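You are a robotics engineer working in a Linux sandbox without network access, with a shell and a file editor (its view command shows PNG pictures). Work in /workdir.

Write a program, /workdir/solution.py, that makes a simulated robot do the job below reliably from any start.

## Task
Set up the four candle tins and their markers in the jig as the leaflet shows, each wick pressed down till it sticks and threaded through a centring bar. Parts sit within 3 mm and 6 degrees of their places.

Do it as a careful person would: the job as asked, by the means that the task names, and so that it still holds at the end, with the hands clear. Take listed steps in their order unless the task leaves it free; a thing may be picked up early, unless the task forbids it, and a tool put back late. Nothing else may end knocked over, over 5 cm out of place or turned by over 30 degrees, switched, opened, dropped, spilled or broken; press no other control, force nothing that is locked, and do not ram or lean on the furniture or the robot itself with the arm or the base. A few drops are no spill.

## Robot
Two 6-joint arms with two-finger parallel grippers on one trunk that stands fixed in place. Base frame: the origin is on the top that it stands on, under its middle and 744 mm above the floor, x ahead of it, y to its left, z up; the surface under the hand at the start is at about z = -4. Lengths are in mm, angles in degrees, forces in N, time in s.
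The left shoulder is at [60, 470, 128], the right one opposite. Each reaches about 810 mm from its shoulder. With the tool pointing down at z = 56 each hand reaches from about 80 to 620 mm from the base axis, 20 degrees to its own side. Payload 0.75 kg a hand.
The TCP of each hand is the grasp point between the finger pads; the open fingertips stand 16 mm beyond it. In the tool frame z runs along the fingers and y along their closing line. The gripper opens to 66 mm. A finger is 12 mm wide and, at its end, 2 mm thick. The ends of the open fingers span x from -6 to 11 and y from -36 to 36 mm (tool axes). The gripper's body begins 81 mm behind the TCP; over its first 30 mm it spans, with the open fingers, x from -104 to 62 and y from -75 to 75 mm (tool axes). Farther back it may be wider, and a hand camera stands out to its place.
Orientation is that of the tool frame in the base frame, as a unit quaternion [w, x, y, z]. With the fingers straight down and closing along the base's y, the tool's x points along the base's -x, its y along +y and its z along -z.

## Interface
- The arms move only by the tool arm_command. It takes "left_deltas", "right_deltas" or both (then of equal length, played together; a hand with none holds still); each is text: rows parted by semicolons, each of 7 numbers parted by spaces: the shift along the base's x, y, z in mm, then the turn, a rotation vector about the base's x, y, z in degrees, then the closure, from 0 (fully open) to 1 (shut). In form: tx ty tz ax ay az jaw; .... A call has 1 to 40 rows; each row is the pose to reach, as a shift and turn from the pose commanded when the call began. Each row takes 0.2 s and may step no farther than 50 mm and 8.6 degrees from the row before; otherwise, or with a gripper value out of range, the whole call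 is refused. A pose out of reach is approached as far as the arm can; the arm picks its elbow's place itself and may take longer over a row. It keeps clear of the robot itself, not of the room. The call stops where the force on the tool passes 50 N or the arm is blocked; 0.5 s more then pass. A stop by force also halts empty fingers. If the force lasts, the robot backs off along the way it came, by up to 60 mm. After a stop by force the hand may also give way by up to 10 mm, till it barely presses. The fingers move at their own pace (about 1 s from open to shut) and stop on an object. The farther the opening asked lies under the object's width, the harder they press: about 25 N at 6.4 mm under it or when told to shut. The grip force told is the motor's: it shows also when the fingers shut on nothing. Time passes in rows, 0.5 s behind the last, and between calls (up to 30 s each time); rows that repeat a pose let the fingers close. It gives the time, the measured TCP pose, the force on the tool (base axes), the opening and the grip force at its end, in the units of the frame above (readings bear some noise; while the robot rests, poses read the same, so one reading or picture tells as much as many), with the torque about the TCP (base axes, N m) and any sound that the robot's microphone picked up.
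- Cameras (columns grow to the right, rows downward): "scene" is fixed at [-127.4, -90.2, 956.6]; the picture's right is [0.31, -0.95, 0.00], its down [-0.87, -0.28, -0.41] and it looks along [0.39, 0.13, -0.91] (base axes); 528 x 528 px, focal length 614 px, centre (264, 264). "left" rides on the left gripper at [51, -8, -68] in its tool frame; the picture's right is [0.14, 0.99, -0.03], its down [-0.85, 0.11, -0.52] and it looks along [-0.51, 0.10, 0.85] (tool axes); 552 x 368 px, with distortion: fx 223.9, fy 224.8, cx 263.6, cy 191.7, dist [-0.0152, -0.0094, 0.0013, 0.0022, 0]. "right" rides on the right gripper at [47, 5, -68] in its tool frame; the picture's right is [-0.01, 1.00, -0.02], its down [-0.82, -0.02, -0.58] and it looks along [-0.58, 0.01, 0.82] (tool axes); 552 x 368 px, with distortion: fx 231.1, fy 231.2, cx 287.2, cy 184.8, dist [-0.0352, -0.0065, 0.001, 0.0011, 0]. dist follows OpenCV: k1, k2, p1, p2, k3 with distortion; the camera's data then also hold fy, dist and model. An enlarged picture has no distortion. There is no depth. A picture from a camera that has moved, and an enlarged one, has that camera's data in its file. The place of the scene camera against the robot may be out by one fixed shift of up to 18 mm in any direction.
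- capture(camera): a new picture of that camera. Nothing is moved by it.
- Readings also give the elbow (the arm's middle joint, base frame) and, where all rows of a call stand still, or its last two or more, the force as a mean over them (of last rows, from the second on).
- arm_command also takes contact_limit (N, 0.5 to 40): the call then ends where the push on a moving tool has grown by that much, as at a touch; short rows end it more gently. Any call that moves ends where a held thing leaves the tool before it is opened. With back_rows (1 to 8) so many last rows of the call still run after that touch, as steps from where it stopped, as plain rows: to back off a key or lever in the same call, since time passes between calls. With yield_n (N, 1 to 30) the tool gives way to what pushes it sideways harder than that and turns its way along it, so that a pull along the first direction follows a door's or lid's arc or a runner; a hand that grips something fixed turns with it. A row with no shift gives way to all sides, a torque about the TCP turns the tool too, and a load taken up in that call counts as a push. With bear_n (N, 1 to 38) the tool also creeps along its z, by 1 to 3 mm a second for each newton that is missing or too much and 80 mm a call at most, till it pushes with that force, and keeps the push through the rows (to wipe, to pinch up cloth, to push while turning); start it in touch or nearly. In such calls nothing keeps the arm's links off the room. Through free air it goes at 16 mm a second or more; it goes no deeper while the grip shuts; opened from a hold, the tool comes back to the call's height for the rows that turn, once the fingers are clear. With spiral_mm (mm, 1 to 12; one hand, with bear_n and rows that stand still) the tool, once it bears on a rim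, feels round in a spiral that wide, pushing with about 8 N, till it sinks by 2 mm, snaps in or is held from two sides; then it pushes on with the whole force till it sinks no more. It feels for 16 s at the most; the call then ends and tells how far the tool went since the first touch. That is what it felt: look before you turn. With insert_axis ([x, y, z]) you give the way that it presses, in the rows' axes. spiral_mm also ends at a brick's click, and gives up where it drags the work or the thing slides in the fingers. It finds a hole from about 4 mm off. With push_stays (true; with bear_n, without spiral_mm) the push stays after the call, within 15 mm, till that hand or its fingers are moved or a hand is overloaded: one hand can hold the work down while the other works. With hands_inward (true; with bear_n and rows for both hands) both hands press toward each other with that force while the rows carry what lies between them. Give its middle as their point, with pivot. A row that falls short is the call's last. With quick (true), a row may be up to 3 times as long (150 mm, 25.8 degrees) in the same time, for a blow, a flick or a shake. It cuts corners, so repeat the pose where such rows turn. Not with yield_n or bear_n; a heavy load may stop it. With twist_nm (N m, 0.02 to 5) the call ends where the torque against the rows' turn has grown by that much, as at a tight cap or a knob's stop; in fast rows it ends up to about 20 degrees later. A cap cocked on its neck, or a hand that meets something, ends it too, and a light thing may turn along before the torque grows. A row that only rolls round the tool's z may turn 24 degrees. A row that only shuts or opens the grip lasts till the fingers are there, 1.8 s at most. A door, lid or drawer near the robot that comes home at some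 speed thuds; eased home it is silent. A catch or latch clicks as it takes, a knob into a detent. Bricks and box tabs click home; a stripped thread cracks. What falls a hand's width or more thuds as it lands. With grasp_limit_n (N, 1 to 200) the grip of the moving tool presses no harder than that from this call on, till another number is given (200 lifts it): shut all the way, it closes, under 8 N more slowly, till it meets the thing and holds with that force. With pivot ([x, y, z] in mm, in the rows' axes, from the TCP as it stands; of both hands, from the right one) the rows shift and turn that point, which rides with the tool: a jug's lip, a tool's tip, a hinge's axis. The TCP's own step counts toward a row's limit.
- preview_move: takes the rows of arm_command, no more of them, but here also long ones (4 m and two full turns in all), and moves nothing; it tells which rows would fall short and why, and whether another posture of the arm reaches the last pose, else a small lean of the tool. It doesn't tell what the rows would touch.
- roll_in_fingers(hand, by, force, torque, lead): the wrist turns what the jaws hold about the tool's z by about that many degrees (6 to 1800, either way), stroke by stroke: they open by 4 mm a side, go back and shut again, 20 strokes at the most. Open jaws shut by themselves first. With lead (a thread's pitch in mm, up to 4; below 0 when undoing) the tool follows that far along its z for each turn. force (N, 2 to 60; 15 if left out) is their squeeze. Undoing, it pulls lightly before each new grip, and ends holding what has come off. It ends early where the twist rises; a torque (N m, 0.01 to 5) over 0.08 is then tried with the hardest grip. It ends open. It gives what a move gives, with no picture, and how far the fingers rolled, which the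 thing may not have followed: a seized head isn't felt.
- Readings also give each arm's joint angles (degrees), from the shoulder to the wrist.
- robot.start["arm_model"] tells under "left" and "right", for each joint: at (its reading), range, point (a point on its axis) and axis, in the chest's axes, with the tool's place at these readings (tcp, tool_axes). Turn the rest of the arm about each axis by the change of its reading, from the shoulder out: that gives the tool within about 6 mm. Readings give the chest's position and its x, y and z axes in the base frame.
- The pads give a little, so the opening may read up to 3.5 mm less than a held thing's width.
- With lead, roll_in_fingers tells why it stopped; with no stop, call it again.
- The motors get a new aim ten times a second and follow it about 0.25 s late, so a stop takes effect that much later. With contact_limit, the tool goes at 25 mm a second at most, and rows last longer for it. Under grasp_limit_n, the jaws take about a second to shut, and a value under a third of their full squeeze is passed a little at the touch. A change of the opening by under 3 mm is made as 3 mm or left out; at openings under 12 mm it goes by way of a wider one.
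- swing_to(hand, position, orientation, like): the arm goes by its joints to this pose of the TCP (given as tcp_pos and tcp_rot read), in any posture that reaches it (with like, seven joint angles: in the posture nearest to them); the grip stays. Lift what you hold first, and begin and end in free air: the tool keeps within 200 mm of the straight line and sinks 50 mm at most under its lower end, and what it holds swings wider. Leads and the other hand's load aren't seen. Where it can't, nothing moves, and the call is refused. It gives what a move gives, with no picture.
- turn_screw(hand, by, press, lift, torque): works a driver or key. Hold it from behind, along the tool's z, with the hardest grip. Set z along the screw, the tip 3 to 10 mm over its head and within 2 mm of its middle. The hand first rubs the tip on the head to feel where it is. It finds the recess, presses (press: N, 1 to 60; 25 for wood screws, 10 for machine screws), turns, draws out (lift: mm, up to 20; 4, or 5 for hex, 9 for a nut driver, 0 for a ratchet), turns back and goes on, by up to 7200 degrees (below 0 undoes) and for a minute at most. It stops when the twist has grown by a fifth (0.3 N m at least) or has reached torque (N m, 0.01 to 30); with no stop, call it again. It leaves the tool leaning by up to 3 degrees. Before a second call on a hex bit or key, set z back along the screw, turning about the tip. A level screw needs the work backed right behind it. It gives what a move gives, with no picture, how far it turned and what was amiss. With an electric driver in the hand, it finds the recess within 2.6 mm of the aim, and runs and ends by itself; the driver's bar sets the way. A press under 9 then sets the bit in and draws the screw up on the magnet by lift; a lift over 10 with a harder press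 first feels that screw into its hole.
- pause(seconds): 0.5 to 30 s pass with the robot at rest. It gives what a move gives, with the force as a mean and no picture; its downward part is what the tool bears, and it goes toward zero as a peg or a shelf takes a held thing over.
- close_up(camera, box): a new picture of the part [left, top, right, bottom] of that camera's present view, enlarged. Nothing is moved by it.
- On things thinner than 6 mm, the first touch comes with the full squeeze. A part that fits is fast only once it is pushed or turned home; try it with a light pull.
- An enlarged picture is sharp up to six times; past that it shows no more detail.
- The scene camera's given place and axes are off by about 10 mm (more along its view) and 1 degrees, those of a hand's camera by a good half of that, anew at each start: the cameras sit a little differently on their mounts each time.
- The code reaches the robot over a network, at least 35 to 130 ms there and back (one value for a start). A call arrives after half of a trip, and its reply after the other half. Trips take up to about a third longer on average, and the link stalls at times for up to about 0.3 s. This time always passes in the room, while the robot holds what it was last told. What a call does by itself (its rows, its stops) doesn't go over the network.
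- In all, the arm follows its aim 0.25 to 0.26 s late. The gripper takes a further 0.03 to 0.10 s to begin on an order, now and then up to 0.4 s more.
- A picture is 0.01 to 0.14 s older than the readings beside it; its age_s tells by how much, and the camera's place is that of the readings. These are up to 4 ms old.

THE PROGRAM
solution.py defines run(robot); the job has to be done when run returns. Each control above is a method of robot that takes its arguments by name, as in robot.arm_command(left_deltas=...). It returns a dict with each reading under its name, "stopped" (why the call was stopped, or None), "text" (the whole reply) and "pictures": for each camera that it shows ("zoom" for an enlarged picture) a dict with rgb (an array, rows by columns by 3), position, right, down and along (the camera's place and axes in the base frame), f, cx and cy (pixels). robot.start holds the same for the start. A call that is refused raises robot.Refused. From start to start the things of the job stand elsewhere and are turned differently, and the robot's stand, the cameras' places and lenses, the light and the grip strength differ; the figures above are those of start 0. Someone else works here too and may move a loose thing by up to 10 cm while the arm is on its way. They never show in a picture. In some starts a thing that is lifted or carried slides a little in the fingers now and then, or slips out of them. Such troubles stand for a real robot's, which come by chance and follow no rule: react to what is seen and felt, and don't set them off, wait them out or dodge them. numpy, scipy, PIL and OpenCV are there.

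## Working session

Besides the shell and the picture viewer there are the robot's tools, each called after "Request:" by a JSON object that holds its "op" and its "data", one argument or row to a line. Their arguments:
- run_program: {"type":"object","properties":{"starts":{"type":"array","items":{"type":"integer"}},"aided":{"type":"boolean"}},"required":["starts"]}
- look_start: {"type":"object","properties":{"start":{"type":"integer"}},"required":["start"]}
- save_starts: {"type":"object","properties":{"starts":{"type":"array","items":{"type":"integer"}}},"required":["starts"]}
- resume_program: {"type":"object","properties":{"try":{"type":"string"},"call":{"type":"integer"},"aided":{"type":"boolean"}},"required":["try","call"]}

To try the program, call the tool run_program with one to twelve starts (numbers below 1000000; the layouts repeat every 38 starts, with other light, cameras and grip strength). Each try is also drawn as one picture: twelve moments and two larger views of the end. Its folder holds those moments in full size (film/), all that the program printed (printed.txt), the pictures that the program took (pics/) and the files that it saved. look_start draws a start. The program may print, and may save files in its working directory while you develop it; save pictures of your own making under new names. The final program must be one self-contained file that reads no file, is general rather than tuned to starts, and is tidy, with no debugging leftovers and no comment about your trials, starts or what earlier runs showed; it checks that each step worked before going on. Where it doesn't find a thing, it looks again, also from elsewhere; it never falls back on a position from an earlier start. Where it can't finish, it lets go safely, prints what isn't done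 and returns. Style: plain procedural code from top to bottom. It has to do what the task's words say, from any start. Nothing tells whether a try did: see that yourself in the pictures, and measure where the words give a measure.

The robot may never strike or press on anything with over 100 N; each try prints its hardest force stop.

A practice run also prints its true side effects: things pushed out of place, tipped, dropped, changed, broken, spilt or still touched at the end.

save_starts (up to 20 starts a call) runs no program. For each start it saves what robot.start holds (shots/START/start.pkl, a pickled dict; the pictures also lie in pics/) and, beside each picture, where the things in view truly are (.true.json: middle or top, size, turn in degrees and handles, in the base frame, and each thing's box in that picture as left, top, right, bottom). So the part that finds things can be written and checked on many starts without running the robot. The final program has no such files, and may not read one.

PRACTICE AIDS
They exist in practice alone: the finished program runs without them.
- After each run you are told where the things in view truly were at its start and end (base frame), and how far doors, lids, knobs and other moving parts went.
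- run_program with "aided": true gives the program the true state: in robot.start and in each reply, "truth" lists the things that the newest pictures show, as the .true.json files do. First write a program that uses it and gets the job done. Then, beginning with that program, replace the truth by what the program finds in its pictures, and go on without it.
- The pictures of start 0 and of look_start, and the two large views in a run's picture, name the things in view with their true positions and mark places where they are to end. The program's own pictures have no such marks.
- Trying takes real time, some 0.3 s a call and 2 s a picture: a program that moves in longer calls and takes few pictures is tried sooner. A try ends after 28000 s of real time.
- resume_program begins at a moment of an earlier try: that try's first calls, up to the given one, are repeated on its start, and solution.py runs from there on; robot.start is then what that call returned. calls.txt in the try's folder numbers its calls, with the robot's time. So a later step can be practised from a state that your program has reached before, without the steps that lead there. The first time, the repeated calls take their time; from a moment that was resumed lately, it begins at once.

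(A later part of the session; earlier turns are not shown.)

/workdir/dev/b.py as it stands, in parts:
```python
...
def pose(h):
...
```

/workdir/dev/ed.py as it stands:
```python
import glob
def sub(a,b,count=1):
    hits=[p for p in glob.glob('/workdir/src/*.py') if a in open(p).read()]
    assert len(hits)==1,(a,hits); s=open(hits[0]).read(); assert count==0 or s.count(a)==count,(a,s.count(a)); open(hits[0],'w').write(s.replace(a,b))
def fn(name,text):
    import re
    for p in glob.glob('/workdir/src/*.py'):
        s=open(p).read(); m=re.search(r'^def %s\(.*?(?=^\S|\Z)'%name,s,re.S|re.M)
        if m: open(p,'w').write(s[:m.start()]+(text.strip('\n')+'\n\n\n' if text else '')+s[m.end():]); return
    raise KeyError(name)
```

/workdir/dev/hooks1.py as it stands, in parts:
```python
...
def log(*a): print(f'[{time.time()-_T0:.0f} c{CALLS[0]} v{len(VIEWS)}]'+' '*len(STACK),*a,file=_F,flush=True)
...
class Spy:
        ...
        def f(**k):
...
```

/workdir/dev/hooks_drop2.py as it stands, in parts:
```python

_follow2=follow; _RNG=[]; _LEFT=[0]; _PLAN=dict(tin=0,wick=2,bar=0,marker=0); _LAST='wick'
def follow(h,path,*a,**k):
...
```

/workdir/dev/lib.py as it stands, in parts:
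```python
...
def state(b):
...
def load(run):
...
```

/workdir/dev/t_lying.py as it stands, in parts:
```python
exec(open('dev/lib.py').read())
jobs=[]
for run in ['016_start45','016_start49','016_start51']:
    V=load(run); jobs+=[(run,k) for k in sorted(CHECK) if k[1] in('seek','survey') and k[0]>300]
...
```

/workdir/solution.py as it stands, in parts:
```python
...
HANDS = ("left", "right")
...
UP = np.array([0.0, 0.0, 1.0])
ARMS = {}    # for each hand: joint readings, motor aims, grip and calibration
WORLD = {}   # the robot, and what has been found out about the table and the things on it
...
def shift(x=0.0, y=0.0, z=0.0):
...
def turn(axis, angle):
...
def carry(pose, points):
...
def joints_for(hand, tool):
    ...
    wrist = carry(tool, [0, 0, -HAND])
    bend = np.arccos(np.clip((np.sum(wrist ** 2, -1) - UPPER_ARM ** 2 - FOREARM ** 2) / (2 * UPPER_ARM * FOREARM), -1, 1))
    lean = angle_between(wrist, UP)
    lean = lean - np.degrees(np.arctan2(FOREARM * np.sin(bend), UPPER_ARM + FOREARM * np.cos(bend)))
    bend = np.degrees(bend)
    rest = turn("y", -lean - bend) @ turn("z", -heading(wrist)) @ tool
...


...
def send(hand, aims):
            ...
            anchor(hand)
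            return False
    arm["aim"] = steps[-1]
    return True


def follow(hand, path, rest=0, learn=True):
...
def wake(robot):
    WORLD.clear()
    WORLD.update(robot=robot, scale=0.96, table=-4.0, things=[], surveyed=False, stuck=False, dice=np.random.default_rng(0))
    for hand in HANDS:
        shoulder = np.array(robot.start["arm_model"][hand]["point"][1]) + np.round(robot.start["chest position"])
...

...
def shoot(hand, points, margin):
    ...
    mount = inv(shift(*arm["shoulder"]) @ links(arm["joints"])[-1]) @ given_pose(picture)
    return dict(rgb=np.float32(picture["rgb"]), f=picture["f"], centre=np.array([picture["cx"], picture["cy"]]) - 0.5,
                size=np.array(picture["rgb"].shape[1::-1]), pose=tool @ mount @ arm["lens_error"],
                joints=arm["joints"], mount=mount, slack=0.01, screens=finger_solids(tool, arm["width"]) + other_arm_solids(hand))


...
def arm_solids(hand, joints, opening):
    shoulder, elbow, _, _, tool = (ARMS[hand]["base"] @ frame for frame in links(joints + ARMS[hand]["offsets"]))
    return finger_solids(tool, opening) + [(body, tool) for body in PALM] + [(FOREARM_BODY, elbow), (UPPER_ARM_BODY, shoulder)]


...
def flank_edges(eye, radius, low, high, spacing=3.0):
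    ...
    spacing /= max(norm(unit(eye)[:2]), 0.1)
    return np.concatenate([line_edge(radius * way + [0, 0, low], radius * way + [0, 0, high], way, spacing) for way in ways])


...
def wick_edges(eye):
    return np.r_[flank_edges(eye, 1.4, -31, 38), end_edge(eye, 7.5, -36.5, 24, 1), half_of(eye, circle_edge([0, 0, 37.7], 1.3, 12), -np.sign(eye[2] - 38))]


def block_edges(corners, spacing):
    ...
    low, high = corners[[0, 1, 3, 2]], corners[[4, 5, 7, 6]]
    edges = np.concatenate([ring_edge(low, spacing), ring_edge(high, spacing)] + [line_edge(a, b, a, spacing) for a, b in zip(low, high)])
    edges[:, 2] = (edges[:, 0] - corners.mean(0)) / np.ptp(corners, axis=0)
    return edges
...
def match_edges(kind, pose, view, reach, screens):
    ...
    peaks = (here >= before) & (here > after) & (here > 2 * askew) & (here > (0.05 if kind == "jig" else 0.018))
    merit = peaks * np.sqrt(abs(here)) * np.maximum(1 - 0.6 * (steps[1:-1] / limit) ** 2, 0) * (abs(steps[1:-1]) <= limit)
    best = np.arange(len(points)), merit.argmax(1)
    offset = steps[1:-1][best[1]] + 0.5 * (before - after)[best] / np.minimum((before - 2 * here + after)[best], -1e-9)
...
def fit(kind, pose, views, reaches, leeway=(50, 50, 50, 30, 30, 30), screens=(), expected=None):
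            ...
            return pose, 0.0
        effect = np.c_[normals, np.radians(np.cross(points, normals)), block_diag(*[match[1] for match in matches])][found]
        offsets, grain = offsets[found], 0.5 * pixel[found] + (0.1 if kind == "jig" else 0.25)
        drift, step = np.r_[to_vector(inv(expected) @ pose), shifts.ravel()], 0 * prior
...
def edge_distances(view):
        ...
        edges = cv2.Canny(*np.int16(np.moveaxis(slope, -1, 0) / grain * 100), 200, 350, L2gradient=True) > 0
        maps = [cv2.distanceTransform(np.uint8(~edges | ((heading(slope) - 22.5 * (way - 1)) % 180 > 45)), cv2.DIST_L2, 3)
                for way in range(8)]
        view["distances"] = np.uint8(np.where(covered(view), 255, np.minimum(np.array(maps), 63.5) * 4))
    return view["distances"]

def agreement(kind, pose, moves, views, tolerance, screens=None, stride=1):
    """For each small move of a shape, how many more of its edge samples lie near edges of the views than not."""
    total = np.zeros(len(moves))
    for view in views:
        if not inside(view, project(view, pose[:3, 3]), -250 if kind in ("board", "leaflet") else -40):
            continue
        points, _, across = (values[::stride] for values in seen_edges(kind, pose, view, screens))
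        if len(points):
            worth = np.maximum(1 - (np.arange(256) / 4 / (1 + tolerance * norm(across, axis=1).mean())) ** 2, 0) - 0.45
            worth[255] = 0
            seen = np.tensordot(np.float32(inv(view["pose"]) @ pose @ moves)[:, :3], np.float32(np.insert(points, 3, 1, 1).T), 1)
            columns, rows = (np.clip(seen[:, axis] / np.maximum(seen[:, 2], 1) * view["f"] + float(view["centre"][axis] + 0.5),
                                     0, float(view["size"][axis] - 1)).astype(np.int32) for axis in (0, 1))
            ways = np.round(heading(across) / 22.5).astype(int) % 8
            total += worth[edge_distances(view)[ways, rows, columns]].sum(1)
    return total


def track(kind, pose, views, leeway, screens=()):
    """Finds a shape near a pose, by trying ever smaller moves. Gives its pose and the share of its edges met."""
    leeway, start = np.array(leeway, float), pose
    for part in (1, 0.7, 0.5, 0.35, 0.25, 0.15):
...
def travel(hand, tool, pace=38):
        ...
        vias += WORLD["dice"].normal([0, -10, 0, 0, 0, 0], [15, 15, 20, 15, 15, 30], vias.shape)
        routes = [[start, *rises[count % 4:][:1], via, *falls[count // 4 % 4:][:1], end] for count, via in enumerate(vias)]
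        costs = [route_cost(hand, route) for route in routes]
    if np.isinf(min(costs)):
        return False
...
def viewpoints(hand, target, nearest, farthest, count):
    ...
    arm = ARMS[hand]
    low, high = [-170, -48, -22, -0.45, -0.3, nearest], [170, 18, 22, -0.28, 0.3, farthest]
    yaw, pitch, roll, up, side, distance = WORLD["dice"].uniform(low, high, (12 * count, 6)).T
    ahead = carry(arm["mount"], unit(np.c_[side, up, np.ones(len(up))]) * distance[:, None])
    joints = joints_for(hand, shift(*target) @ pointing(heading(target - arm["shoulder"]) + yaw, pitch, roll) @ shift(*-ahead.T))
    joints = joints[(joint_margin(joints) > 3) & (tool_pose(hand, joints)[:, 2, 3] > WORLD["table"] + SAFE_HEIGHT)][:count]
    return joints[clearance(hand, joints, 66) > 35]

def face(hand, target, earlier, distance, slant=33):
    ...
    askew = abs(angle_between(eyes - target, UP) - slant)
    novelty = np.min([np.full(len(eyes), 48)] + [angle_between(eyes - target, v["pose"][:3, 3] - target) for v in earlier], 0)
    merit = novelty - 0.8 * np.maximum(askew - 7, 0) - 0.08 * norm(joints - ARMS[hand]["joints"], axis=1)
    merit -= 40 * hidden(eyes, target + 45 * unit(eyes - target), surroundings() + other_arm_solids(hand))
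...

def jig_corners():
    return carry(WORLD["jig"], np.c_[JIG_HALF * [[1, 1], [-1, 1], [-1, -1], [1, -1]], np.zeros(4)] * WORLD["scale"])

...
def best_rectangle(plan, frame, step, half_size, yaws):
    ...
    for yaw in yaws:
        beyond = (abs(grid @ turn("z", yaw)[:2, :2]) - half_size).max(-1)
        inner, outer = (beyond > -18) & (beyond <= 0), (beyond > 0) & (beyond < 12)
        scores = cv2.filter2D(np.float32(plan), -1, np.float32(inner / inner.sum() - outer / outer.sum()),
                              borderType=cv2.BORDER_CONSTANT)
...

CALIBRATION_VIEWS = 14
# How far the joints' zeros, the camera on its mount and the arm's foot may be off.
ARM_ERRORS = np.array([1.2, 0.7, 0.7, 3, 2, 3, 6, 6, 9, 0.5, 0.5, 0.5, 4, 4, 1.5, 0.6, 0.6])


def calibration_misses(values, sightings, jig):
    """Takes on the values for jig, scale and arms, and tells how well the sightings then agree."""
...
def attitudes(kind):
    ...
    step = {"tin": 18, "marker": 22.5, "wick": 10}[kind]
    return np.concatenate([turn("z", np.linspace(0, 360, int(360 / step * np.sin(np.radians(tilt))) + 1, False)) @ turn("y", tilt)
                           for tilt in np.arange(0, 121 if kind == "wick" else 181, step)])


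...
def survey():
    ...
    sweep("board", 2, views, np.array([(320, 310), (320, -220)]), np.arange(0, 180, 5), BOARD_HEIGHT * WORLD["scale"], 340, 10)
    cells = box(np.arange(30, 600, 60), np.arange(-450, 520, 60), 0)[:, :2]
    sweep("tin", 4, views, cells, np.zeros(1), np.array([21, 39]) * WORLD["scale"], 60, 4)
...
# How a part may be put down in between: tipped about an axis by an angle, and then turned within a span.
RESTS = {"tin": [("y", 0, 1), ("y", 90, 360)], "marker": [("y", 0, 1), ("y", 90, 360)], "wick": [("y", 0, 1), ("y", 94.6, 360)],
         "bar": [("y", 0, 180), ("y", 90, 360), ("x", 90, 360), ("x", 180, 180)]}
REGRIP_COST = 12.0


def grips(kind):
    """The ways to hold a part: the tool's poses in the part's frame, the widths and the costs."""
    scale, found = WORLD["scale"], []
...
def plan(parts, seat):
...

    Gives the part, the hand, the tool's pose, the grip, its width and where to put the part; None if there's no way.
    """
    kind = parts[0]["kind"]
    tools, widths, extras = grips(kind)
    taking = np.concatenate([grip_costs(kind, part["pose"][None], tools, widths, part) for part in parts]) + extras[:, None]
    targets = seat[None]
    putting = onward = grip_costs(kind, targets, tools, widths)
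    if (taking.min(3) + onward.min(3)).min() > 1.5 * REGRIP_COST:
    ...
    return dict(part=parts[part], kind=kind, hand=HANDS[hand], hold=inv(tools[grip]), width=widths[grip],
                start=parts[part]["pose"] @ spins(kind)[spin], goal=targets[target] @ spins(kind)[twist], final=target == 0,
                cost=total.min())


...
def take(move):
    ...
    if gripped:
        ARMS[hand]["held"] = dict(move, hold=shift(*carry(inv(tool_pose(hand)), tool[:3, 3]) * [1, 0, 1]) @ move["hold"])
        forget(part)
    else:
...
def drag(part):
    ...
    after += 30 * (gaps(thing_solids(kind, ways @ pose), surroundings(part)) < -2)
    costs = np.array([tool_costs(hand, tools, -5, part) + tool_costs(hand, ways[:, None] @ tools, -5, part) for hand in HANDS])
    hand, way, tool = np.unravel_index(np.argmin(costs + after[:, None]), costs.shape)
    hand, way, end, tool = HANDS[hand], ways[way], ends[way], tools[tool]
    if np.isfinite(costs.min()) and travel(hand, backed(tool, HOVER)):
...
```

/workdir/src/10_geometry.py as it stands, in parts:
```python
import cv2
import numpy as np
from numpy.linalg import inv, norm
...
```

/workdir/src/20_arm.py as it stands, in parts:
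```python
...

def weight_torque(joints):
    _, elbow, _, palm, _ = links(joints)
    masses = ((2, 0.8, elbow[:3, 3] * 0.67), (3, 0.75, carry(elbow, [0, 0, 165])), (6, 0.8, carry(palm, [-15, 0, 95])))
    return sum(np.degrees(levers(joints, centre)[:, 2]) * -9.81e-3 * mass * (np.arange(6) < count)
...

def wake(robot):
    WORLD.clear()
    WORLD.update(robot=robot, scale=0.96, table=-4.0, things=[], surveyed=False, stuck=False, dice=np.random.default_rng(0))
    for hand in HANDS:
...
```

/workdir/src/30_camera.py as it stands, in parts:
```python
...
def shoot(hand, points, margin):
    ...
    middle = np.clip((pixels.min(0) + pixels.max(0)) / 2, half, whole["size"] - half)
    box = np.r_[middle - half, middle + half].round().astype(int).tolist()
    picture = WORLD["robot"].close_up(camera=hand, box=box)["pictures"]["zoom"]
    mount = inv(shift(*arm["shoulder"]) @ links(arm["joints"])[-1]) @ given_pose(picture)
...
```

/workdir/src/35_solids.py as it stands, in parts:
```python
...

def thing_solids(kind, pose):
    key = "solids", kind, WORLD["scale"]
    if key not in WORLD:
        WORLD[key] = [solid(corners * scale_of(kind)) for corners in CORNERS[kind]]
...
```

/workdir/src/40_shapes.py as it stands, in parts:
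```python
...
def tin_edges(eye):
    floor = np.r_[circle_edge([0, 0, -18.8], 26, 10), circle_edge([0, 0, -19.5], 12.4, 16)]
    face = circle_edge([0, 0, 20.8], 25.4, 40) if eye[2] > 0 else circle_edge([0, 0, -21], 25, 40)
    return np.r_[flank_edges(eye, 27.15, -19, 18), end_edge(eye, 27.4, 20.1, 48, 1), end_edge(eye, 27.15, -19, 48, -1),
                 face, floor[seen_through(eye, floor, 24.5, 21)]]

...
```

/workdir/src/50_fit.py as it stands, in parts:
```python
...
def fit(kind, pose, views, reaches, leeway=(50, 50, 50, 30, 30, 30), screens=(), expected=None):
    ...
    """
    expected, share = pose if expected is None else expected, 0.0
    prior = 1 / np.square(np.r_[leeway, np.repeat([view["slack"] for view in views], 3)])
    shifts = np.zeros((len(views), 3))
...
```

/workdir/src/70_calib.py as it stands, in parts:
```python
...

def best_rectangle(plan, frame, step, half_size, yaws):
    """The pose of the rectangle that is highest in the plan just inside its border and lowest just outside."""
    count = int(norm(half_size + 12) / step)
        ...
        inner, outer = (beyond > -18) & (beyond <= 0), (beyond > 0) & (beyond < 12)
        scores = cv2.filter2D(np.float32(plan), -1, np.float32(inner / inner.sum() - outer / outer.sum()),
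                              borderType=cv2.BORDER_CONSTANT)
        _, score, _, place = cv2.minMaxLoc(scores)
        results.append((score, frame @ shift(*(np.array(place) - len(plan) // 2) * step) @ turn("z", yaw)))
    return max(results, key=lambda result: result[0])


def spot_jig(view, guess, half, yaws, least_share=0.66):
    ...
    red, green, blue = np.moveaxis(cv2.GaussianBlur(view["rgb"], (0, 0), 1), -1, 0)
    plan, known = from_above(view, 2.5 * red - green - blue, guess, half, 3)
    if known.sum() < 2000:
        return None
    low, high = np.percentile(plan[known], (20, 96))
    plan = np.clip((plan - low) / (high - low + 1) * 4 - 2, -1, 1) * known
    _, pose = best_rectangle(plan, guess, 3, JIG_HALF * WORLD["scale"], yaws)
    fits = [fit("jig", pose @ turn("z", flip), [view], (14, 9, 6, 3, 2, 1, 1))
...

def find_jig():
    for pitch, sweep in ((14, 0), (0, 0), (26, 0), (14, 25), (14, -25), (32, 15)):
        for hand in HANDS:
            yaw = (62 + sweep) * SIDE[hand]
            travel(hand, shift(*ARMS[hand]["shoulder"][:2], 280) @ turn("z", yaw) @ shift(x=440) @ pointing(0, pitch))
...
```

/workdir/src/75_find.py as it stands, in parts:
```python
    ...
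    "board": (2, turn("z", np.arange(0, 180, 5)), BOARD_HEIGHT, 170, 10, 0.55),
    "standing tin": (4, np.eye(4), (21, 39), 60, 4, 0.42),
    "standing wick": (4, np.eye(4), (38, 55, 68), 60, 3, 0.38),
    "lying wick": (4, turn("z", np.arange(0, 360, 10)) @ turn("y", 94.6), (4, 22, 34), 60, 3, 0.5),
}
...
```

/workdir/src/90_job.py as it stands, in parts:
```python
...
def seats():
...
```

View /tmp/m.png

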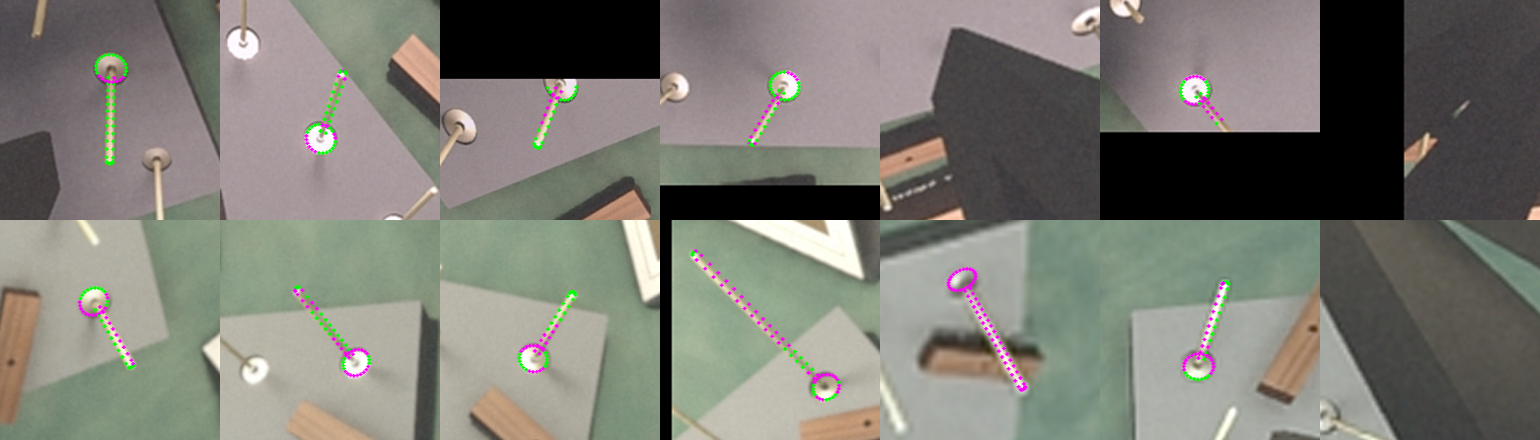

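```bash
cd /workdir && export OMP_NUM_THREADS=1 OPENBLAS_NUM_THREADS=1 && python3 - <<'E'
exec(open('dev/ed.py').read())
sub('(21, 39), 60, 4','(21, 39), 40, 4'); sub('(38, 55, 68), 60, 3','(38, 55, 68), 40, 3'); sub('(4, 22, 34), 60, 3','(4, 22, 34), 40, 3')
sub('box(np.arange(30, 600, 60), np.arange(-450, 520, 60), 0)','box(np.arange(20, 600, 40), np.arange(-460, 550, 40), 0)')
# ---- long lines
sub('''    bend = np.arccos(np.clip((np.sum(wrist ** 2, -1) - UPPER_ARM ** 2 - FOREARM ** 2) / (2 * UPPER_ARM * FOREARM), -1, 1))
    lean = angle_between(wrist, UP)
    lean = lean - np.degrees(np.arctan2(FOREARM * np.sin(bend), UPPER_ARM + FOREARM * np.cos(bend)))
''','''    stretch = (np.sum(wrist ** 2, -1) - UPPER_ARM ** 2 - FOREARM ** 2) / (2 * UPPER_ARM * FOREARM)
    bend = np.arccos(np.clip(stretch, -1, 1))
    lean = angle_between(wrist, UP) - np.degrees(np.arctan2(FOREARM * np.sin(bend), UPPER_ARM + FOREARM * np.cos(bend)))
''')
sub('''    WORLD.update(robot=robot, scale=0.96, table=-4.0, things=[], surveyed=False, stuck=False, dice=np.random.default_rng(0))
''','''    WORLD.update(robot=robot, things=[], surveyed=False, stuck=False, dice=np.random.default_rng(0))
    WORLD.update(scale=0.96, table=-4.0)   # first guesses; the calibration measures both
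''')
sub('''    return dict(rgb=np.float32(picture["rgb"]), f=picture["f"], centre=np.array([picture["cx"], picture["cy"]]) - 0.5,
                size=np.array(picture["rgb"].shape[1::-1]), pose=tool @ mount @ arm["lens_error"],
                joints=arm["joints"], mount=mount, slack=0.01, screens=finger_solids(tool, arm["width"]) + other_arm_solids(hand))
''','''    return dict(rgb=np.float32(picture["rgb"]), f=picture["f"], centre=np.array([picture["cx"], picture["cy"]]) - 0.5,
                size=np.array(picture["rgb"].shape[1::-1]), pose=tool @ mount @ arm["lens_error"], slack=0.01,
                joints=arm["joints"], mount=mount, screens=finger_solids(tool, arm["width"]) + other_arm_solids(hand))
''')
sub('''    return finger_solids(tool, opening) + [(body, tool) for body in PALM] + [(FOREARM_BODY, elbow), (UPPER_ARM_BODY, shoulder)]
''','''    gripper = finger_solids(tool, opening) + [(body, tool) for body in PALM]
    return gripper + [(FOREARM_BODY, elbow), (UPPER_ARM_BODY, shoulder)]
''')
sub('''    return np.concatenate([line_edge(radius * way + [0, 0, low], radius * way + [0, 0, high], way, spacing) for way in ways])
''','''    return np.concatenate([line_edge(radius * way + low * UP, radius * way + high * UP, way, spacing) for way in ways])
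''')
sub('''    return np.r_[flank_edges(eye, 1.4, -31, 38), end_edge(eye, 7.5, -36.5, 24, 1), half_of(eye, circle_edge([0, 0, 37.7], 1.3, 12), -np.sign(eye[2] - 38))]
''','''    tip = half_of(eye, circle_edge([0, 0, 37.7], 1.3, 12), -np.sign(eye[2] - 38))
    return np.r_[flank_edges(eye, 1.4, -31, 38), end_edge(eye, 7.5, -36.5, 24, 1), tip]
''')
sub('''    edges = np.concatenate([ring_edge(low, spacing), ring_edge(high, spacing)] + [line_edge(a, b, a, spacing) for a, b in zip(low, high)])
''','''    uprights = [line_edge(a, b, a, spacing) for a, b in zip(low, high)]
    edges = np.concatenate([ring_edge(low, spacing), ring_edge(high, spacing), *uprights])
''')
sub('''    merit = peaks * np.sqrt(abs(here)) * np.maximum(1 - 0.6 * (steps[1:-1] / limit) ** 2, 0) * (abs(steps[1:-1]) <= limit)
''','''    merit = peaks * np.sqrt(abs(here)) * (1 - 0.6 * (steps[1:-1] / limit) ** 2) * (abs(steps[1:-1]) <= limit)
''')
sub('''        effect = np.c_[normals, np.radians(np.cross(points, normals)), block_diag(*[match[1] for match in matches])][found]
        offsets, grain = offsets[found], 0.5''','''        effect = np.c_[normals, np.radians(np.cross(points, normals)), block_diag(*[match[1] for match in matches])]
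        effect, offsets, grain = effect[found], offsets[found], 0.5''')
sub('''        maps = [cv2.distanceTransform(np.uint8(~edges | ((heading(slope) - 22.5 * (way - 1)) % 180 > 45)), cv2.DIST_L2, 3)
                for way in range(8)]
''','''        masks = [edges & ((heading(slope) - 22.5 * (way - 1)) % 180 <= 45) for way in range(8)]
        maps = [cv2.distanceTransform(np.uint8(~mask), cv2.DIST_L2, 3) for mask in masks]
''')
fn('agreement','''
def agreement(kind, pose, moves, views, tolerance, screens=None, stride=1):
    """For each small move of a shape, how many more of its edge samples lie near edges of the views than not."""
    total = np.zeros(len(moves))
    for view in views:
        if not inside(view, project(view, pose[:3, 3]), -250 if kind in ("board", "leaflet") else -40):
            continue
        points, _, across = (values[::stride] for values in seen_edges(kind, pose, view, screens))
        if len(points) == 0:
            continue
        worth = np.maximum(1 - (np.arange(256) / 4 / (1 + tolerance * norm(across, axis=1).mean())) ** 2, 0) - 0.45
        worth[255] = 0
        frames = np.float32(inv(view["pose"]) @ pose @ moves)[:, :3]
        x, y, depth = np.tensordot(frames, np.float32(np.insert(points, 3, 1, 1).T), 1).swapaxes(0, 1)
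        zoom = view["f"] / np.maximum(depth, 1)
        columns, rows = (np.clip(value * zoom + float(centre + 0.5), 0, float(size - 1)).astype(np.int32)
                         for value, centre, size in zip((x, y), view["centre"], view["size"]))
        ways = np.round(heading(across) / 22.5).astype(int) % 8
        total += worth[edge_distances(view)[ways, rows, columns]].sum(1)
    return total
''')
sub('''        routes = [[start, *rises[count % 4:][:1], via, *falls[count // 4 % 4:][:1], end] for count, via in enumerate(vias)]
''','''        routes = [[start, *rises[count % 4:][:1], via, *falls[count // 4 % 4:][:1], end]
                  for count, via in enumerate(vias)]
''')
sub('''    joints = joints_for(hand, shift(*target) @ pointing(heading(target - arm["shoulder"]) + yaw, pitch, roll) @ shift(*-ahead.T))
    joints = joints[(joint_margin(joints) > 3) & (tool_pose(hand, joints)[:, 2, 3] > WORLD["table"] + SAFE_HEIGHT)][:count]
''','''    tools = shift(*target) @ pointing(heading(target - arm["shoulder"]) + yaw, pitch, roll) @ shift(*-ahead.T)
    joints = joints_for(hand, tools)
    high = tool_pose(hand, joints)[:, 2, 3] > WORLD["table"] + SAFE_HEIGHT
    joints = joints[high & (joint_margin(joints) > 3)][:count]
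''')
sub('''    low, high = [-170, -48, -22, -0.45, -0.3, nearest], [170, 18, 22, -0.28, 0.3, farthest]
    yaw, pitch, roll, up, side, distance = WORLD["dice"].uniform(low, high, (12 * count, 6)).T
''','''    least, most = [-170, -48, -22, -0.45, -0.3, nearest], [170, 18, 22, -0.28, 0.3, farthest]
    yaw, pitch, roll, up, side, distance = WORLD["dice"].uniform(least, most, (12 * count, 6)).T
''')
sub('''    novelty = np.min([np.full(len(eyes), 48)] + [angle_between(eyes - target, v["pose"][:3, 3] - target) for v in earlier], 0)
''','''    apart = [angle_between(eyes - target, view["pose"][:3, 3] - target) for view in earlier]
    novelty = np.min([np.full(len(eyes), 48), *apart], 0)
''')
sub('''    return np.concatenate([turn("z", np.linspace(0, 360, int(360 / step * np.sin(np.radians(tilt))) + 1, False)) @ turn("y", tilt)
                           for tilt in np.arange(0, 121 if kind == "wick" else 181, step)])
''','''    tilts = np.arange(0, 121 if kind == "wick" else 181, step)
    return np.array([turn("z", yaw) @ turn("y", tilt) for tilt in tilts
                     for yaw in np.linspace(0, 360, int(360 / step * np.sin(np.radians(tilt))) + 1, False)])
''')
sub('''RESTS = {"tin": [("y", 0, 1), ("y", 90, 360)], "marker": [("y", 0, 1), ("y", 90, 360)], "wick": [("y", 0, 1), ("y", 94.6, 360)],
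         "bar": [("y", 0, 180), ("y", 90, 360), ("x", 90, 360), ("x", 180, 180)]}
''','''RESTS = {
    "tin": [("y", 0, 1), ("y", 90, 360)],
    "marker": [("y", 0, 1), ("y", 90, 360)],
    "wick": [("y", 0, 1), ("y", 94.6, 360)],
    "bar": [("y", 0, 180), ("y", 90, 360), ("x", 90, 360), ("x", 180, 180)],
}
''')
sub('''    taking = np.concatenate([grip_costs(kind, part["pose"][None], tools, widths, part) for part in parts]) + extras[:, None]
''','''    taking = np.concatenate([grip_costs(kind, part["pose"][None], tools, widths, part) for part in parts])
    taking += extras[:, None]
''')
sub('''                start=parts[part]["pose"] @ spins(kind)[spin], goal=targets[target] @ spins(kind)[twist], final=target == 0,
                cost=total.min())
''','''                start=parts[part]["pose"] @ spins(kind)[spin], goal=targets[target] @ spins(kind)[twist],
                final=target == 0)
''')
sub('''    Gives the part, the hand, the tool's pose, the grip, its width and where to put the part; None if there's no way.
''','''    Gives the next move: the part, the hand, the part's pose in the tool frame (hold), the grip's width, the part's
    poses before and after, and whether that is the seat (final). Gives None if there's no way.
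''')
sub('''        ARMS[hand]["held"] = dict(move, hold=shift(*carry(inv(tool_pose(hand)), tool[:3, 3]) * [1, 0, 1]) @ move["hold"])
''','''        x, _, z = carry(inv(tool_pose(hand)), tool[:3, 3])
        ARMS[hand]["held"] = dict(move, hold=shift(x, 0, z) @ move["hold"])
''')
sub('''    costs = np.array([tool_costs(hand, tools, -5, part) + tool_costs(hand, ways[:, None] @ tools, -5, part) for hand in HANDS])
''','''    costs = np.array([tool_costs(hand, tools, -5, part) + tool_costs(hand, ways[:, None] @ tools, -5, part)
                      for hand in HANDS])
''')
sub('''            break
    return False
def drag''','''            break
    return False


def drag''')
sub('''    return carry(WORLD["jig"], np.c_[JIG_HALF * [[1, 1], [-1, 1], [-1, -1], [1, -1]], np.zeros(4)] * WORLD["scale"])''','''    return carry(WORLD["jig"], rectangle(JIG_HALF * WORLD["scale"]))''')
sub('''        beyond = (abs(grid @ turn("z", yaw)[:2, :2]) - half_size).max(-1)
        inner, outer = (beyond > -18) & (beyond <= 0), (beyond > 0) & (beyond < 12)
''','''        outside = (abs(grid @ turn("z", yaw)[:2, :2]) - half_size).max(-1)
        inner, outer = (outside > -18) & (outside <= 0), (outside > 0) & (outside < 12)
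''')
c='''CALIBRATION_VIEWS = 14
# How far the joints' zeros, the camera on its mount and the arm's foot may be off.
ARM_ERRORS = np.array([1.2, 0.7, 0.7, 3, 2, 3, 6, 6, 9, 0.5, 0.5, 0.5, 4, 4, 1.5, 0.6, 0.6])


'''
sub(c,''); sub('def jig_corners():',c+'def jig_corners():')
E
cat > build.sh <<'E'
#!/bin/sh
cd /workdir
python3 - "$@" <<'P'
import glob,sys
open('solution.py','w').write('\n\n\n'.join(open(f).read().strip('\n') for f in sorted(glob.glob('src/*.py'))+sys.argv[1:])+'\n')
P
E
./build.sh; awk 'length>120{print FNR": "length": "$0}' solution.py; python3 - <<'E'
import ast,re,collections
s=open('/workdir/solution.py').read(); t=ast.parse(s)
names=collections.Counter(n.id for n in ast.walk(t) if isinstance(n,ast.Name) and isinstance(n.ctx,ast.Load))
for n in t.body:
    if isinstance(n,ast.FunctionDef):
        if not names[n.name]: print('unused fn',n.name)
        L={x.id for x in ast.walk(n) if isinstance(x,ast.Name) and isinstance(x.ctx,ast.Load)}
        for x in ast.walk(n):
            v=x.id if isinstance(x,ast.Name) and isinstance(x.ctx,ast.Store) else x.arg if isinstance(x,ast.arg) else None
            if v and v not in L and v!='_': print('unused var',n.name,v)
        if not ast.get_docstring(n) and n.end_lineno-n.lineno>3: print('nodoc',n.name)
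    elif isinstance(n,ast.Assign):
        for x in ast.walk(n.targets[0]):
            if isinstance(x,ast.Name) and not names[x.id]: print('unused',x.id)
F={n.name for n in t.body if isinstance(n,ast.FunctionDef)}
for n in t.body:
    if isinstance(n,ast.FunctionDef):
        sh={x.id for x in ast.walk(n) if isinstance(x,ast.Name) and isinstance(x.ctx,ast.Store)}|{x.arg for x in ast.walk(n) if isinstance(x,ast.arg)}
        if sh&F: print('shadow',n.name,sh&F)
print(re.findall(r'\n{4,}.*',s))
E
```

```text
nodoc shift
nodoc turn
nodoc weight_torque
nodoc wake
nodoc thing_solids
nodoc tin_edges
nodoc marker_edges
unused var board_edges eye
unused var leaflet_edges eye
nodoc find_jig
unused fn run
nodoc run
shadow shoot {'box'}
shadow tin_edges {'face'}
shadow best_rectangle {'plan'}
shadow spot_jig {'plan'}
shadow find_jig {'sweep'}
[]
```

```bash
cd /workdir && export OMP_NUM_THREADS=1 OPENBLAS_NUM_THREADS=1 && python3 - <<'E'
exec(open('dev/ed.py').read())
sub('import cv2\n','''"""Sets up four candle tins in the wicking jig, with their wicks, centring bars and scent markers.

The arms are first calibrated on the jig with their own cameras. All things are then found by fitting
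their shapes to the edges in the hands' pictures. Each part is looked at before it is gripped, while it
is held and after it has been let go; one that has moved or slipped is sought and taken again.
"""
import cv2
''')
sub('''    box = np.r_[middle - half, middle + half].round().astype(int).tolist()
    picture = WORLD["robot"].close_up(camera=hand, box=box)''','''    window = np.r_[middle - half, middle + half].round().astype(int).tolist()
    picture = WORLD["robot"].close_up(camera=hand, box=window)''')
sub('''    face = circle_edge([0, 0, 20.8]''','''    lip = circle_edge([0, 0, 20.8]'''); sub('''                 face, floor[''','''                 lip, floor[''')
sub('''def best_rectangle(plan, frame, step, half_size, yaws):
    """The pose of the rectangle that is highest in the plan just inside its border and lowest just outside."""''','''def best_rectangle(image, frame, step, half_size, yaws):
    """The pose of the rectangle for which the image is brightest just inside its border and darkest just outside."""''')
sub('np.float32(plan), -1','np.float32(image), -1'); sub('len(plan) // 2','len(image) // 2')
sub('''    return max(results, key=lambda result: result[0])
''','''    return max(results, key=lambda result: result[0])[1]
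''')
sub('''    plan, known = from_above''','''    wood, known = from_above''')
sub('''    low, high = np.percentile(plan[known], (20, 96))
    plan = np.clip((plan - low) / (high - low + 1) * 4 - 2, -1, 1) * known
    _, pose = best_rectangle(plan,''','''    low, high = np.percentile(wood[known], (20, 96))
    wood = np.clip((wood - low) / (high - low + 1) * 4 - 2, -1, 1) * known
    pose = best_rectangle(wood,''')
sub('''def find_jig():
    for pitch, sweep in''','''def find_jig():
    """Looks over the table from high up, with either hand and from several places, till the jig is seen."""
    for pitch, swing in''')
sub('(62 + sweep)','(62 + swing)')
sub('def weight_torque(joints):\n','def weight_torque(joints):\n    """The torque in N m that the arm\'s own weight puts on each joint."""\n')
sub('def wake(robot):\n','def wake(robot):\n    """Sets up the records of the world and the arms from the first readings."""\n')
sub('def thing_solids(kind, pose):\n','def thing_solids(kind, pose):\n    """A thing as a list of placed solids: pairs of a solid and its pose."""\n')
sub('''    expected, share = pose if expected is None else expected, 0.0
''','''    if not views:
        return pose, 0.0
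    expected = pose if expected is None else expected
''')
E
cat > /tmp/a.py <<'E'
exec(open('dev/lib.py').read())
import traceback
V=load('016_start45'); state(CHECK[min(k for k in CHECK if k[1]=='fill')])
def follow(h,path,*a,**k): ARMS[h]['joints']=path[-1]; return True
def send(*a): return True
def T(f,*a):
    try: r=f(*a); print(f.__name__,'ok',str(r)[:40].replace('\n',' '))
    except Exception: print(f.__name__,traceback.format_exc()[-500:])
for p in [(900,0,20),(-80,0,20),(660,560,70),(60,470,60),(1500,0,0)]: T(face,nearer_hand(np.array(p)),np.array(p,float),[],230)
def look_round(*a): return []
T(ranked,'wick',[],[],[]); T(sits_in,things('tin')[0],WORLD['seats'][0])
_r=rests
WORLD['things'].append(dict(kind='tin',sort='x',pose=shift(900,0,20))); T(plan,[WORLD['things'][-1]],goal_of(WORLD['seats'][0])); T(drag,WORLD['things'][-1]); WORLD['things'].pop()
def rests(k): return _r(k)[:0]
b=things('bar')[0]; b['pose']=b['pose']@turn('x',180); T(plan,[b],goal_of(WORLD['seats'][9]))
m=plan(things('tin')[:1],goal_of(WORLD['seats'][0])); ARMS[m['hand']]['held']=m
def put(*a): return False
T(set_aside,m['hand']); ARMS[m['hand']]['held']=None
T(examine,things('bar')[0]); T(seek,'bar',np.array([300,0,0.])); T(seats)
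WORLD['seats']=seats(); T(fill,WORLD['seats'][0])
E
python3 /tmp/a.py
```

```text
face ok False
face ok True
face ok True
face ok True
face ok False
ranked ok []
sits_in ok False
plan ok None
drag ok {'kind': 'tin', 'sort': 'x', 'pose': arrTraceback (most recent call last):
  File "/tmp/a.py", line 15, in <module>
    b=things('bar')[0]; b['pose']=b['pose']@turn('x',180); T(plan,[b],goal_of(WORLD['seats'][9]))
                                                                              ~~~~~~~~~~~~~~^^^
IndexError: list index out of range
```

```bash
cd /workdir && export OMP_NUM_THREADS=1 OPENBLAS_NUM_THREADS=1 && sed -i "s/goal_of(WORLD\['seats'\]\[9\])/goal_of(seats()[9])/" /tmp/a.py && python3 /tmp/a.py | tail -n +9
cat > dev/hooks_jig.py <<'E'
_take2=take; _N=[0]
def take(move):
    r=_take2(move)
    if r and move['final']:
        _N[0]+=1
        if _N[0] in (1,4,6,10,13):
            g=np.random.default_rng(_N[0]+int(abs(WORLD['jig'][0,3]))); a=g.uniform(0,6.3); d=g.uniform(15,100); old=WORLD['jig']
            move_jig(shift(d*np.cos(a),d*np.sin(a))@old@turn('z',g.uniform(-20,20))); log('SAY fakejig',round(d),old[:3,3])
    return r
_fj=follow_jig
def follow_jig(h):
    _fj(h); log('SAY jig',WORLD['jig'][:3,3])
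E
sed -i "s/_PLAN=dict(tin=0,wick=2,bar=0,marker=0); _LAST='wick'/_PLAN=dict(tin=1,wick=1,bar=1,marker=1); _LAST='marker'/" dev/hooks_drop2.py
./build.sh dev/hooks1.py dev/hooks_jig.py && python3 -c "import solution"
```

```text
drag ok {'kind': 'tin', 'sort': 'x', 'pose': arr
plan ok None
set_aside ok False
examine ok None
seek ok None
seats ok [{'sort': 'black tin', 'place': array([[
fill ok False
```

Request:
{"op": "run_program", "data": {
  "starts": [47,54,56,57],
  "aided": true
}}

```text
start 47: the program ran to its end; ended at 1277 s after 760 calls; force stops 0; side effects: none; picture: runs/017_start47/film.png
truly, at the start (base frame, mm): wicking jig middle [261.0, 37.0, 14.0], turned 40.0 degrees; black candle tin middle [376.0, 300.0, 37.0], turned 149.0 degrees; black candle tin middle [379.0, 233.0, 37.0], turned 31.0 degrees; gold candle tin middle [360.0, 367.0, 37.0], turned -115.0 degrees; gold candle tin middle [467.0, 306.0, 37.0], turned 5.0 degrees; centring bar middle [157.0, -205.0, 7.0], turned 154.0 degrees; centring bar middle [327.0, -279.0, 25.0], turned 142.0 degrees; centring bar middle [401.0, -237.0, 25.0], turned 60.0 degrees; centring bar middle [452.0, -313.0, 25.0], turned 150.0 degrees; purple scent marker middle [160.0, 283.0, 17.0], turned -91.0 degrees; yellow scent marker middle [222.0, 276.0, 17.0], turned 103.0 degrees; tabbed wick middle [264.0, -177.0, 51.0], turned 100.0 degrees; tabbed wick middle [323.0, -176.0, 51.0], turned -77.0 degrees; tabbed wick middle [382.0, -175.0, 51.0], turned -75.0 degrees; tabbed wick middle [441.0, -175.0, 51.0], turned 125.0 degrees; tin board middle [369.0, 283.0, 8.0], turned -93.0 degrees
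truly, at the end (base frame, mm): wicking jig middle [261.0, 37.0, 14.0], turned 40.0 degrees; black candle tin middle [248.0, 83.0, 37.0], turned -32.0 degrees; black candle tin middle [180.0, 26.0, 37.0], turned 147.0 degrees; gold candle tin middle [236.0, -41.0, 37.0], turned -40.0 degrees; gold candle tin middle [304.0, 15.0, 37.0], turned -159.0 degrees; centring bar middle [304.0, 15.0, 61.0], turned 40.0 degrees; centring bar middle [236.0, -41.0, 61.0], turned 40.0 degrees; centring bar middle [180.0, 26.0, 61.0], turned -138.0 degrees; centring bar middle [249.0, 84.0, 61.0], turned 40.0 degrees; purple scent marker middle [299.0, 126.0, 36.0], turned -92.0 degrees; yellow scent marker middle [356.0, 58.0, 36.0], turned -28.0 degrees; tabbed wick middle [304.0, 15.0, 57.0], turned 97.0 degrees; tabbed wick middle [236.0, -41.0, 57.0], turned -147.0 degrees; tabbed wick middle [248.0, 83.0, 57.0], turned -157.0 degrees; tabbed wick middle [180.0, 26.0, 57.0], turned 64.0 degrees; tin board middle [369.0, 283.0, 8.0], turned -93.0 degrees

start 54: the program ran to its end; ended at 1349 s after 793 calls; force stops 0; side effects: none; picture: runs/017_start54/film.png
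truly, at the start (base frame, mm): wicking jig middle [265.0, 33.0, 7.0], turned -87.0 degrees; black candle tin middle [318.0, 223.0, 31.0], turned 68.0 degrees; black candle tin middle [371.0, 376.0, 31.0], turned -126.0 degrees; gold candle tin middle [453.0, 217.0, 31.0], turned 170.0 degrees; gold candle tin middle [460.0, 370.0, 31.0], turned 36.0 degrees; centring bar middle [172.0, -243.0, 0.0], turned 39.0 degrees; centring bar middle [306.0, -231.0, 18.0], turned 137.0 degrees; centring bar middle [374.0, -243.0, 18.0], turned 112.0 degrees; centring bar middle [463.0, -253.0, 18.0], turned -180.0 degrees; purple scent marker middle [230.0, 216.0, 10.0], turned 66.0 degrees; yellow scent marker middle [215.0, 288.0, 10.0], turned -68.0 degrees; tabbed wick middle [273.0, -142.0, 45.0], turned 45.0 degrees; tabbed wick middle [333.0, -144.0, 45.0], turned -167.0 degrees; tabbed wick middle [392.0, -146.0, 45.0], turned -94.0 degrees; tabbed wick middle [452.0, -148.0, 45.0], turned 74.0 degrees; tin board middle [374.0, 302.0, 1.0], turned -88.0 degrees
truly, at the end (base frame, mm): wicking jig middle [265.0, 33.0, 7.0], turned -87.0 degrees; black candle tin middle [307.0, 105.0, 31.0], turned -77.0 degrees; black candle tin middle [311.0, 16.0, 31.0], turned 47.0 degrees; gold candle tin middle [216.0, 101.0, 31.0], turned 96.0 degrees; gold candle tin middle [221.0, 12.0, 31.0], turned 26.0 degrees; centring bar middle [216.0, 101.0, 55.0], turned 93.0 degrees; centring bar middle [307.0, 105.0, 55.0], turned 93.0 degrees; centring bar middle [221.0, 11.0, 55.0], turned 93.0 degrees; centring bar middle [312.0, 15.0, 55.0], turned 93.0 degrees; purple scent marker middle [315.0, -53.0, 29.0], turned 29.0 degrees; yellow scent marker middle [225.0, -57.0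, 29.0], turned 31.0 degrees; tabbed wick middle [307.0, 105.0, 51.0], turned -6.0 degrees; tabbed wick middle [221.0, 12.0, 51.0], turned 29.0 degrees; tabbed wick middle [311.0, 16.0, 51.0], turned 110.0 degrees; tabbed wick middle [216.0, 101.0, 51.0], turned 115.0 degrees; tin board middle [374.0, 302.0, 1.0], turned -88.0 degrees

start 56: the program ran to its end; ended at 1498 s after 918 calls; force stops 0; side effects: none; picture: runs/017_start56/film.png
truly, at the start (base frame, mm): wicking jig middle [313.0, 34.0, 10.0], turned -163.0 degrees; black candle tin middle [358.0, 254.0, 33.0], turned 169.0 degrees; black candle tin middle [469.0, 252.0, 33.0], turned -21.0 degrees; gold candle tin middle [434.0, 306.0, 33.0], turned -39.0 degrees; gold candle tin middle [314.0, 364.0, 33.0], turned -31.0 degrees; centring bar middle [198.0, -169.0, 3.0], turned -63.0 degrees; centring bar middle [369.0, -251.0, 21.0], turned 92.0 degrees; centring bar middle [422.0, -199.0, 21.0], turned 73.0 degrees; centring bar middle [500.0, -257.0, 18.0], turned -66.0 degrees; purple scent marker middle [222.0, 230.0, 14.0], turned 145.0 degrees; yellow scent marker middle [202.0, 288.0, 14.0], turned 163.0 degrees; tabbed wick middle [283.0, -161.0, 47.0], turned 83.0 degrees; tabbed wick middle [339.0, -147.0, 47.0], turned -73.0 degrees; tabbed wick middle [396.0, -134.0, 47.0], turned 167.0 degrees; tabbed wick middle [452.0, -120.0, 47.0], turned -112.0 degrees; wick board middle [382.0, -199.0, 4.0], turned -76.0 degrees
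truly, at the end (base frame, mm): wicking jig middle [313.0, 34.0, 10.0], turned -163.0 degrees; black candle tin middle [391.0, 13.0, 33.0], turned -146.0 degrees; black candle tin middle [308.0, -14.0, 33.0], turned -38.0 degrees; gold candle tin middle [282.0, 70.0, 33.0], turned 108.0 degrees; gold candle tin middle [365.0, 94.0, 33.0], turned 75.0 degrees; centring bar middle [282.0, 70.0, 57.0], turned -163.0 degrees; centring bar middle [309.0, -14.0, 57.0], turned 15.0 degrees; centring bar middle [392.0, 13.0, 57.0], turned 16.0 degrees; centring bar middle [366.0, 95.0, 57.0], turned 16.0 degrees; purple scent marker middle [244.0, -32.0, 32.0], turned -20.0 degrees; yellow scent marker middle [219.0, 51.0, 32.0], turned 113.0 degrees; tabbed wick middle [366.0, 94.0, 53.0], turned -161.0 degrees; tabbed wick middle [391.0, 13.0, 53.0], turned 51.0 degrees; tabbed wick middle [282.0, 70.0, 53.0], turned 20.0 degrees; tabbed wick middle [308.0, -14.0, 53.0], turned 134.0 degrees; tin board middle [384.0, 314.0, 4.0], turned -87.0 degrees

start 57: the program ran to its end; ended at 1283 s after 752 calls; force stops 0; side effects: none; picture: runs/017_start57/film.png
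truly, at the start (base frame, mm): wicking jig middle [206.0, 81.0, 8.0], turned 73.0 degrees; black candle tin middle [438.0, 361.0, 30.0], turned 178.0 degrees; black candle tin middle [416.0, 275.0, 30.0], turned -163.0 degrees; gold candle tin middle [279.0, 391.0, 30.0], turned -18.0 degrees; gold candle tin middle [298.0, 246.0, 30.0], turned 156.0 degrees; centring bar middle [141.0, -158.0, 1.0], turned 2.0 degrees; centring bar middle [440.0, -213.0, 18.0], turned 106.0 degrees; centring bar middle [363.0, -229.0, 18.0], turned -156.0 degrees; centring bar middle [414.0, -297.0, 7.0], turned 80.0 degrees; purple scent marker middle [97.0, 309.0, 11.0], turned -46.0 degrees; yellow scent marker middle [117.0, 225.0, 11.0], turned -122.0 degrees; tabbed wick middle [267.0, -124.0, 44.0], turned 109.0 degrees; tabbed wick middle [323.0, -125.0, 44.0], turned 163.0 degrees; tabbed wick middle [379.0, -126.0, 44.0], turned -30.0 degrees; tabbed wick middle [435.0, -127.0, 44.0], turned -158.0 degrees; wick board middle [350.0, -183.0, 2.0], turned -91.0 degrees
truly, at the end (base frame, mm): wicking jig middle [206.0, 81.0, 8.0], turned 73.0 degrees; black candle tin middle [172.0, 111.0, 30.0], turned -137.0 degrees; black candle tin middle [147.0, 31.0, 30.0], turned 178.0 degrees; gold candle tin middle [252.0, 87.0, 30.0], turned 24.0 degrees; gold candle tin middle [227.0, 5.0, 30.0], turned 24.0 degrees; centring bar middle [146.0, 31.0, 53.0], turned -108.0 degrees; centring bar middle [226.0, 6.0, 53.0], turned 73.0 degrees; centring bar middle [252.0, 87.0, 53.0], turned -107.0 degrees; centring bar middle [171.0, 112.0, 53.0], turned -108.0 degrees; purple scent marker middle [190.0, 172.0, 29.0], turned 91.0 degrees; yellow scent marker middle [271.0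, 147.0, 29.0], turned 118.0 degrees; tabbed wick middle [227.0, 5.0, 49.0], turned 62.0 degrees; tabbed wick middle [147.0, 31.0, 49.0], turned 134.0 degrees; tabbed wick middle [172.0, 111.0, 49.0], turned 5.0 degrees; tabbed wick middle [252.0, 87.0, 49.0], turned -6.0 degrees; tin board middle [325.0, 309.0, 2.0], turned -93.0 degrees
```

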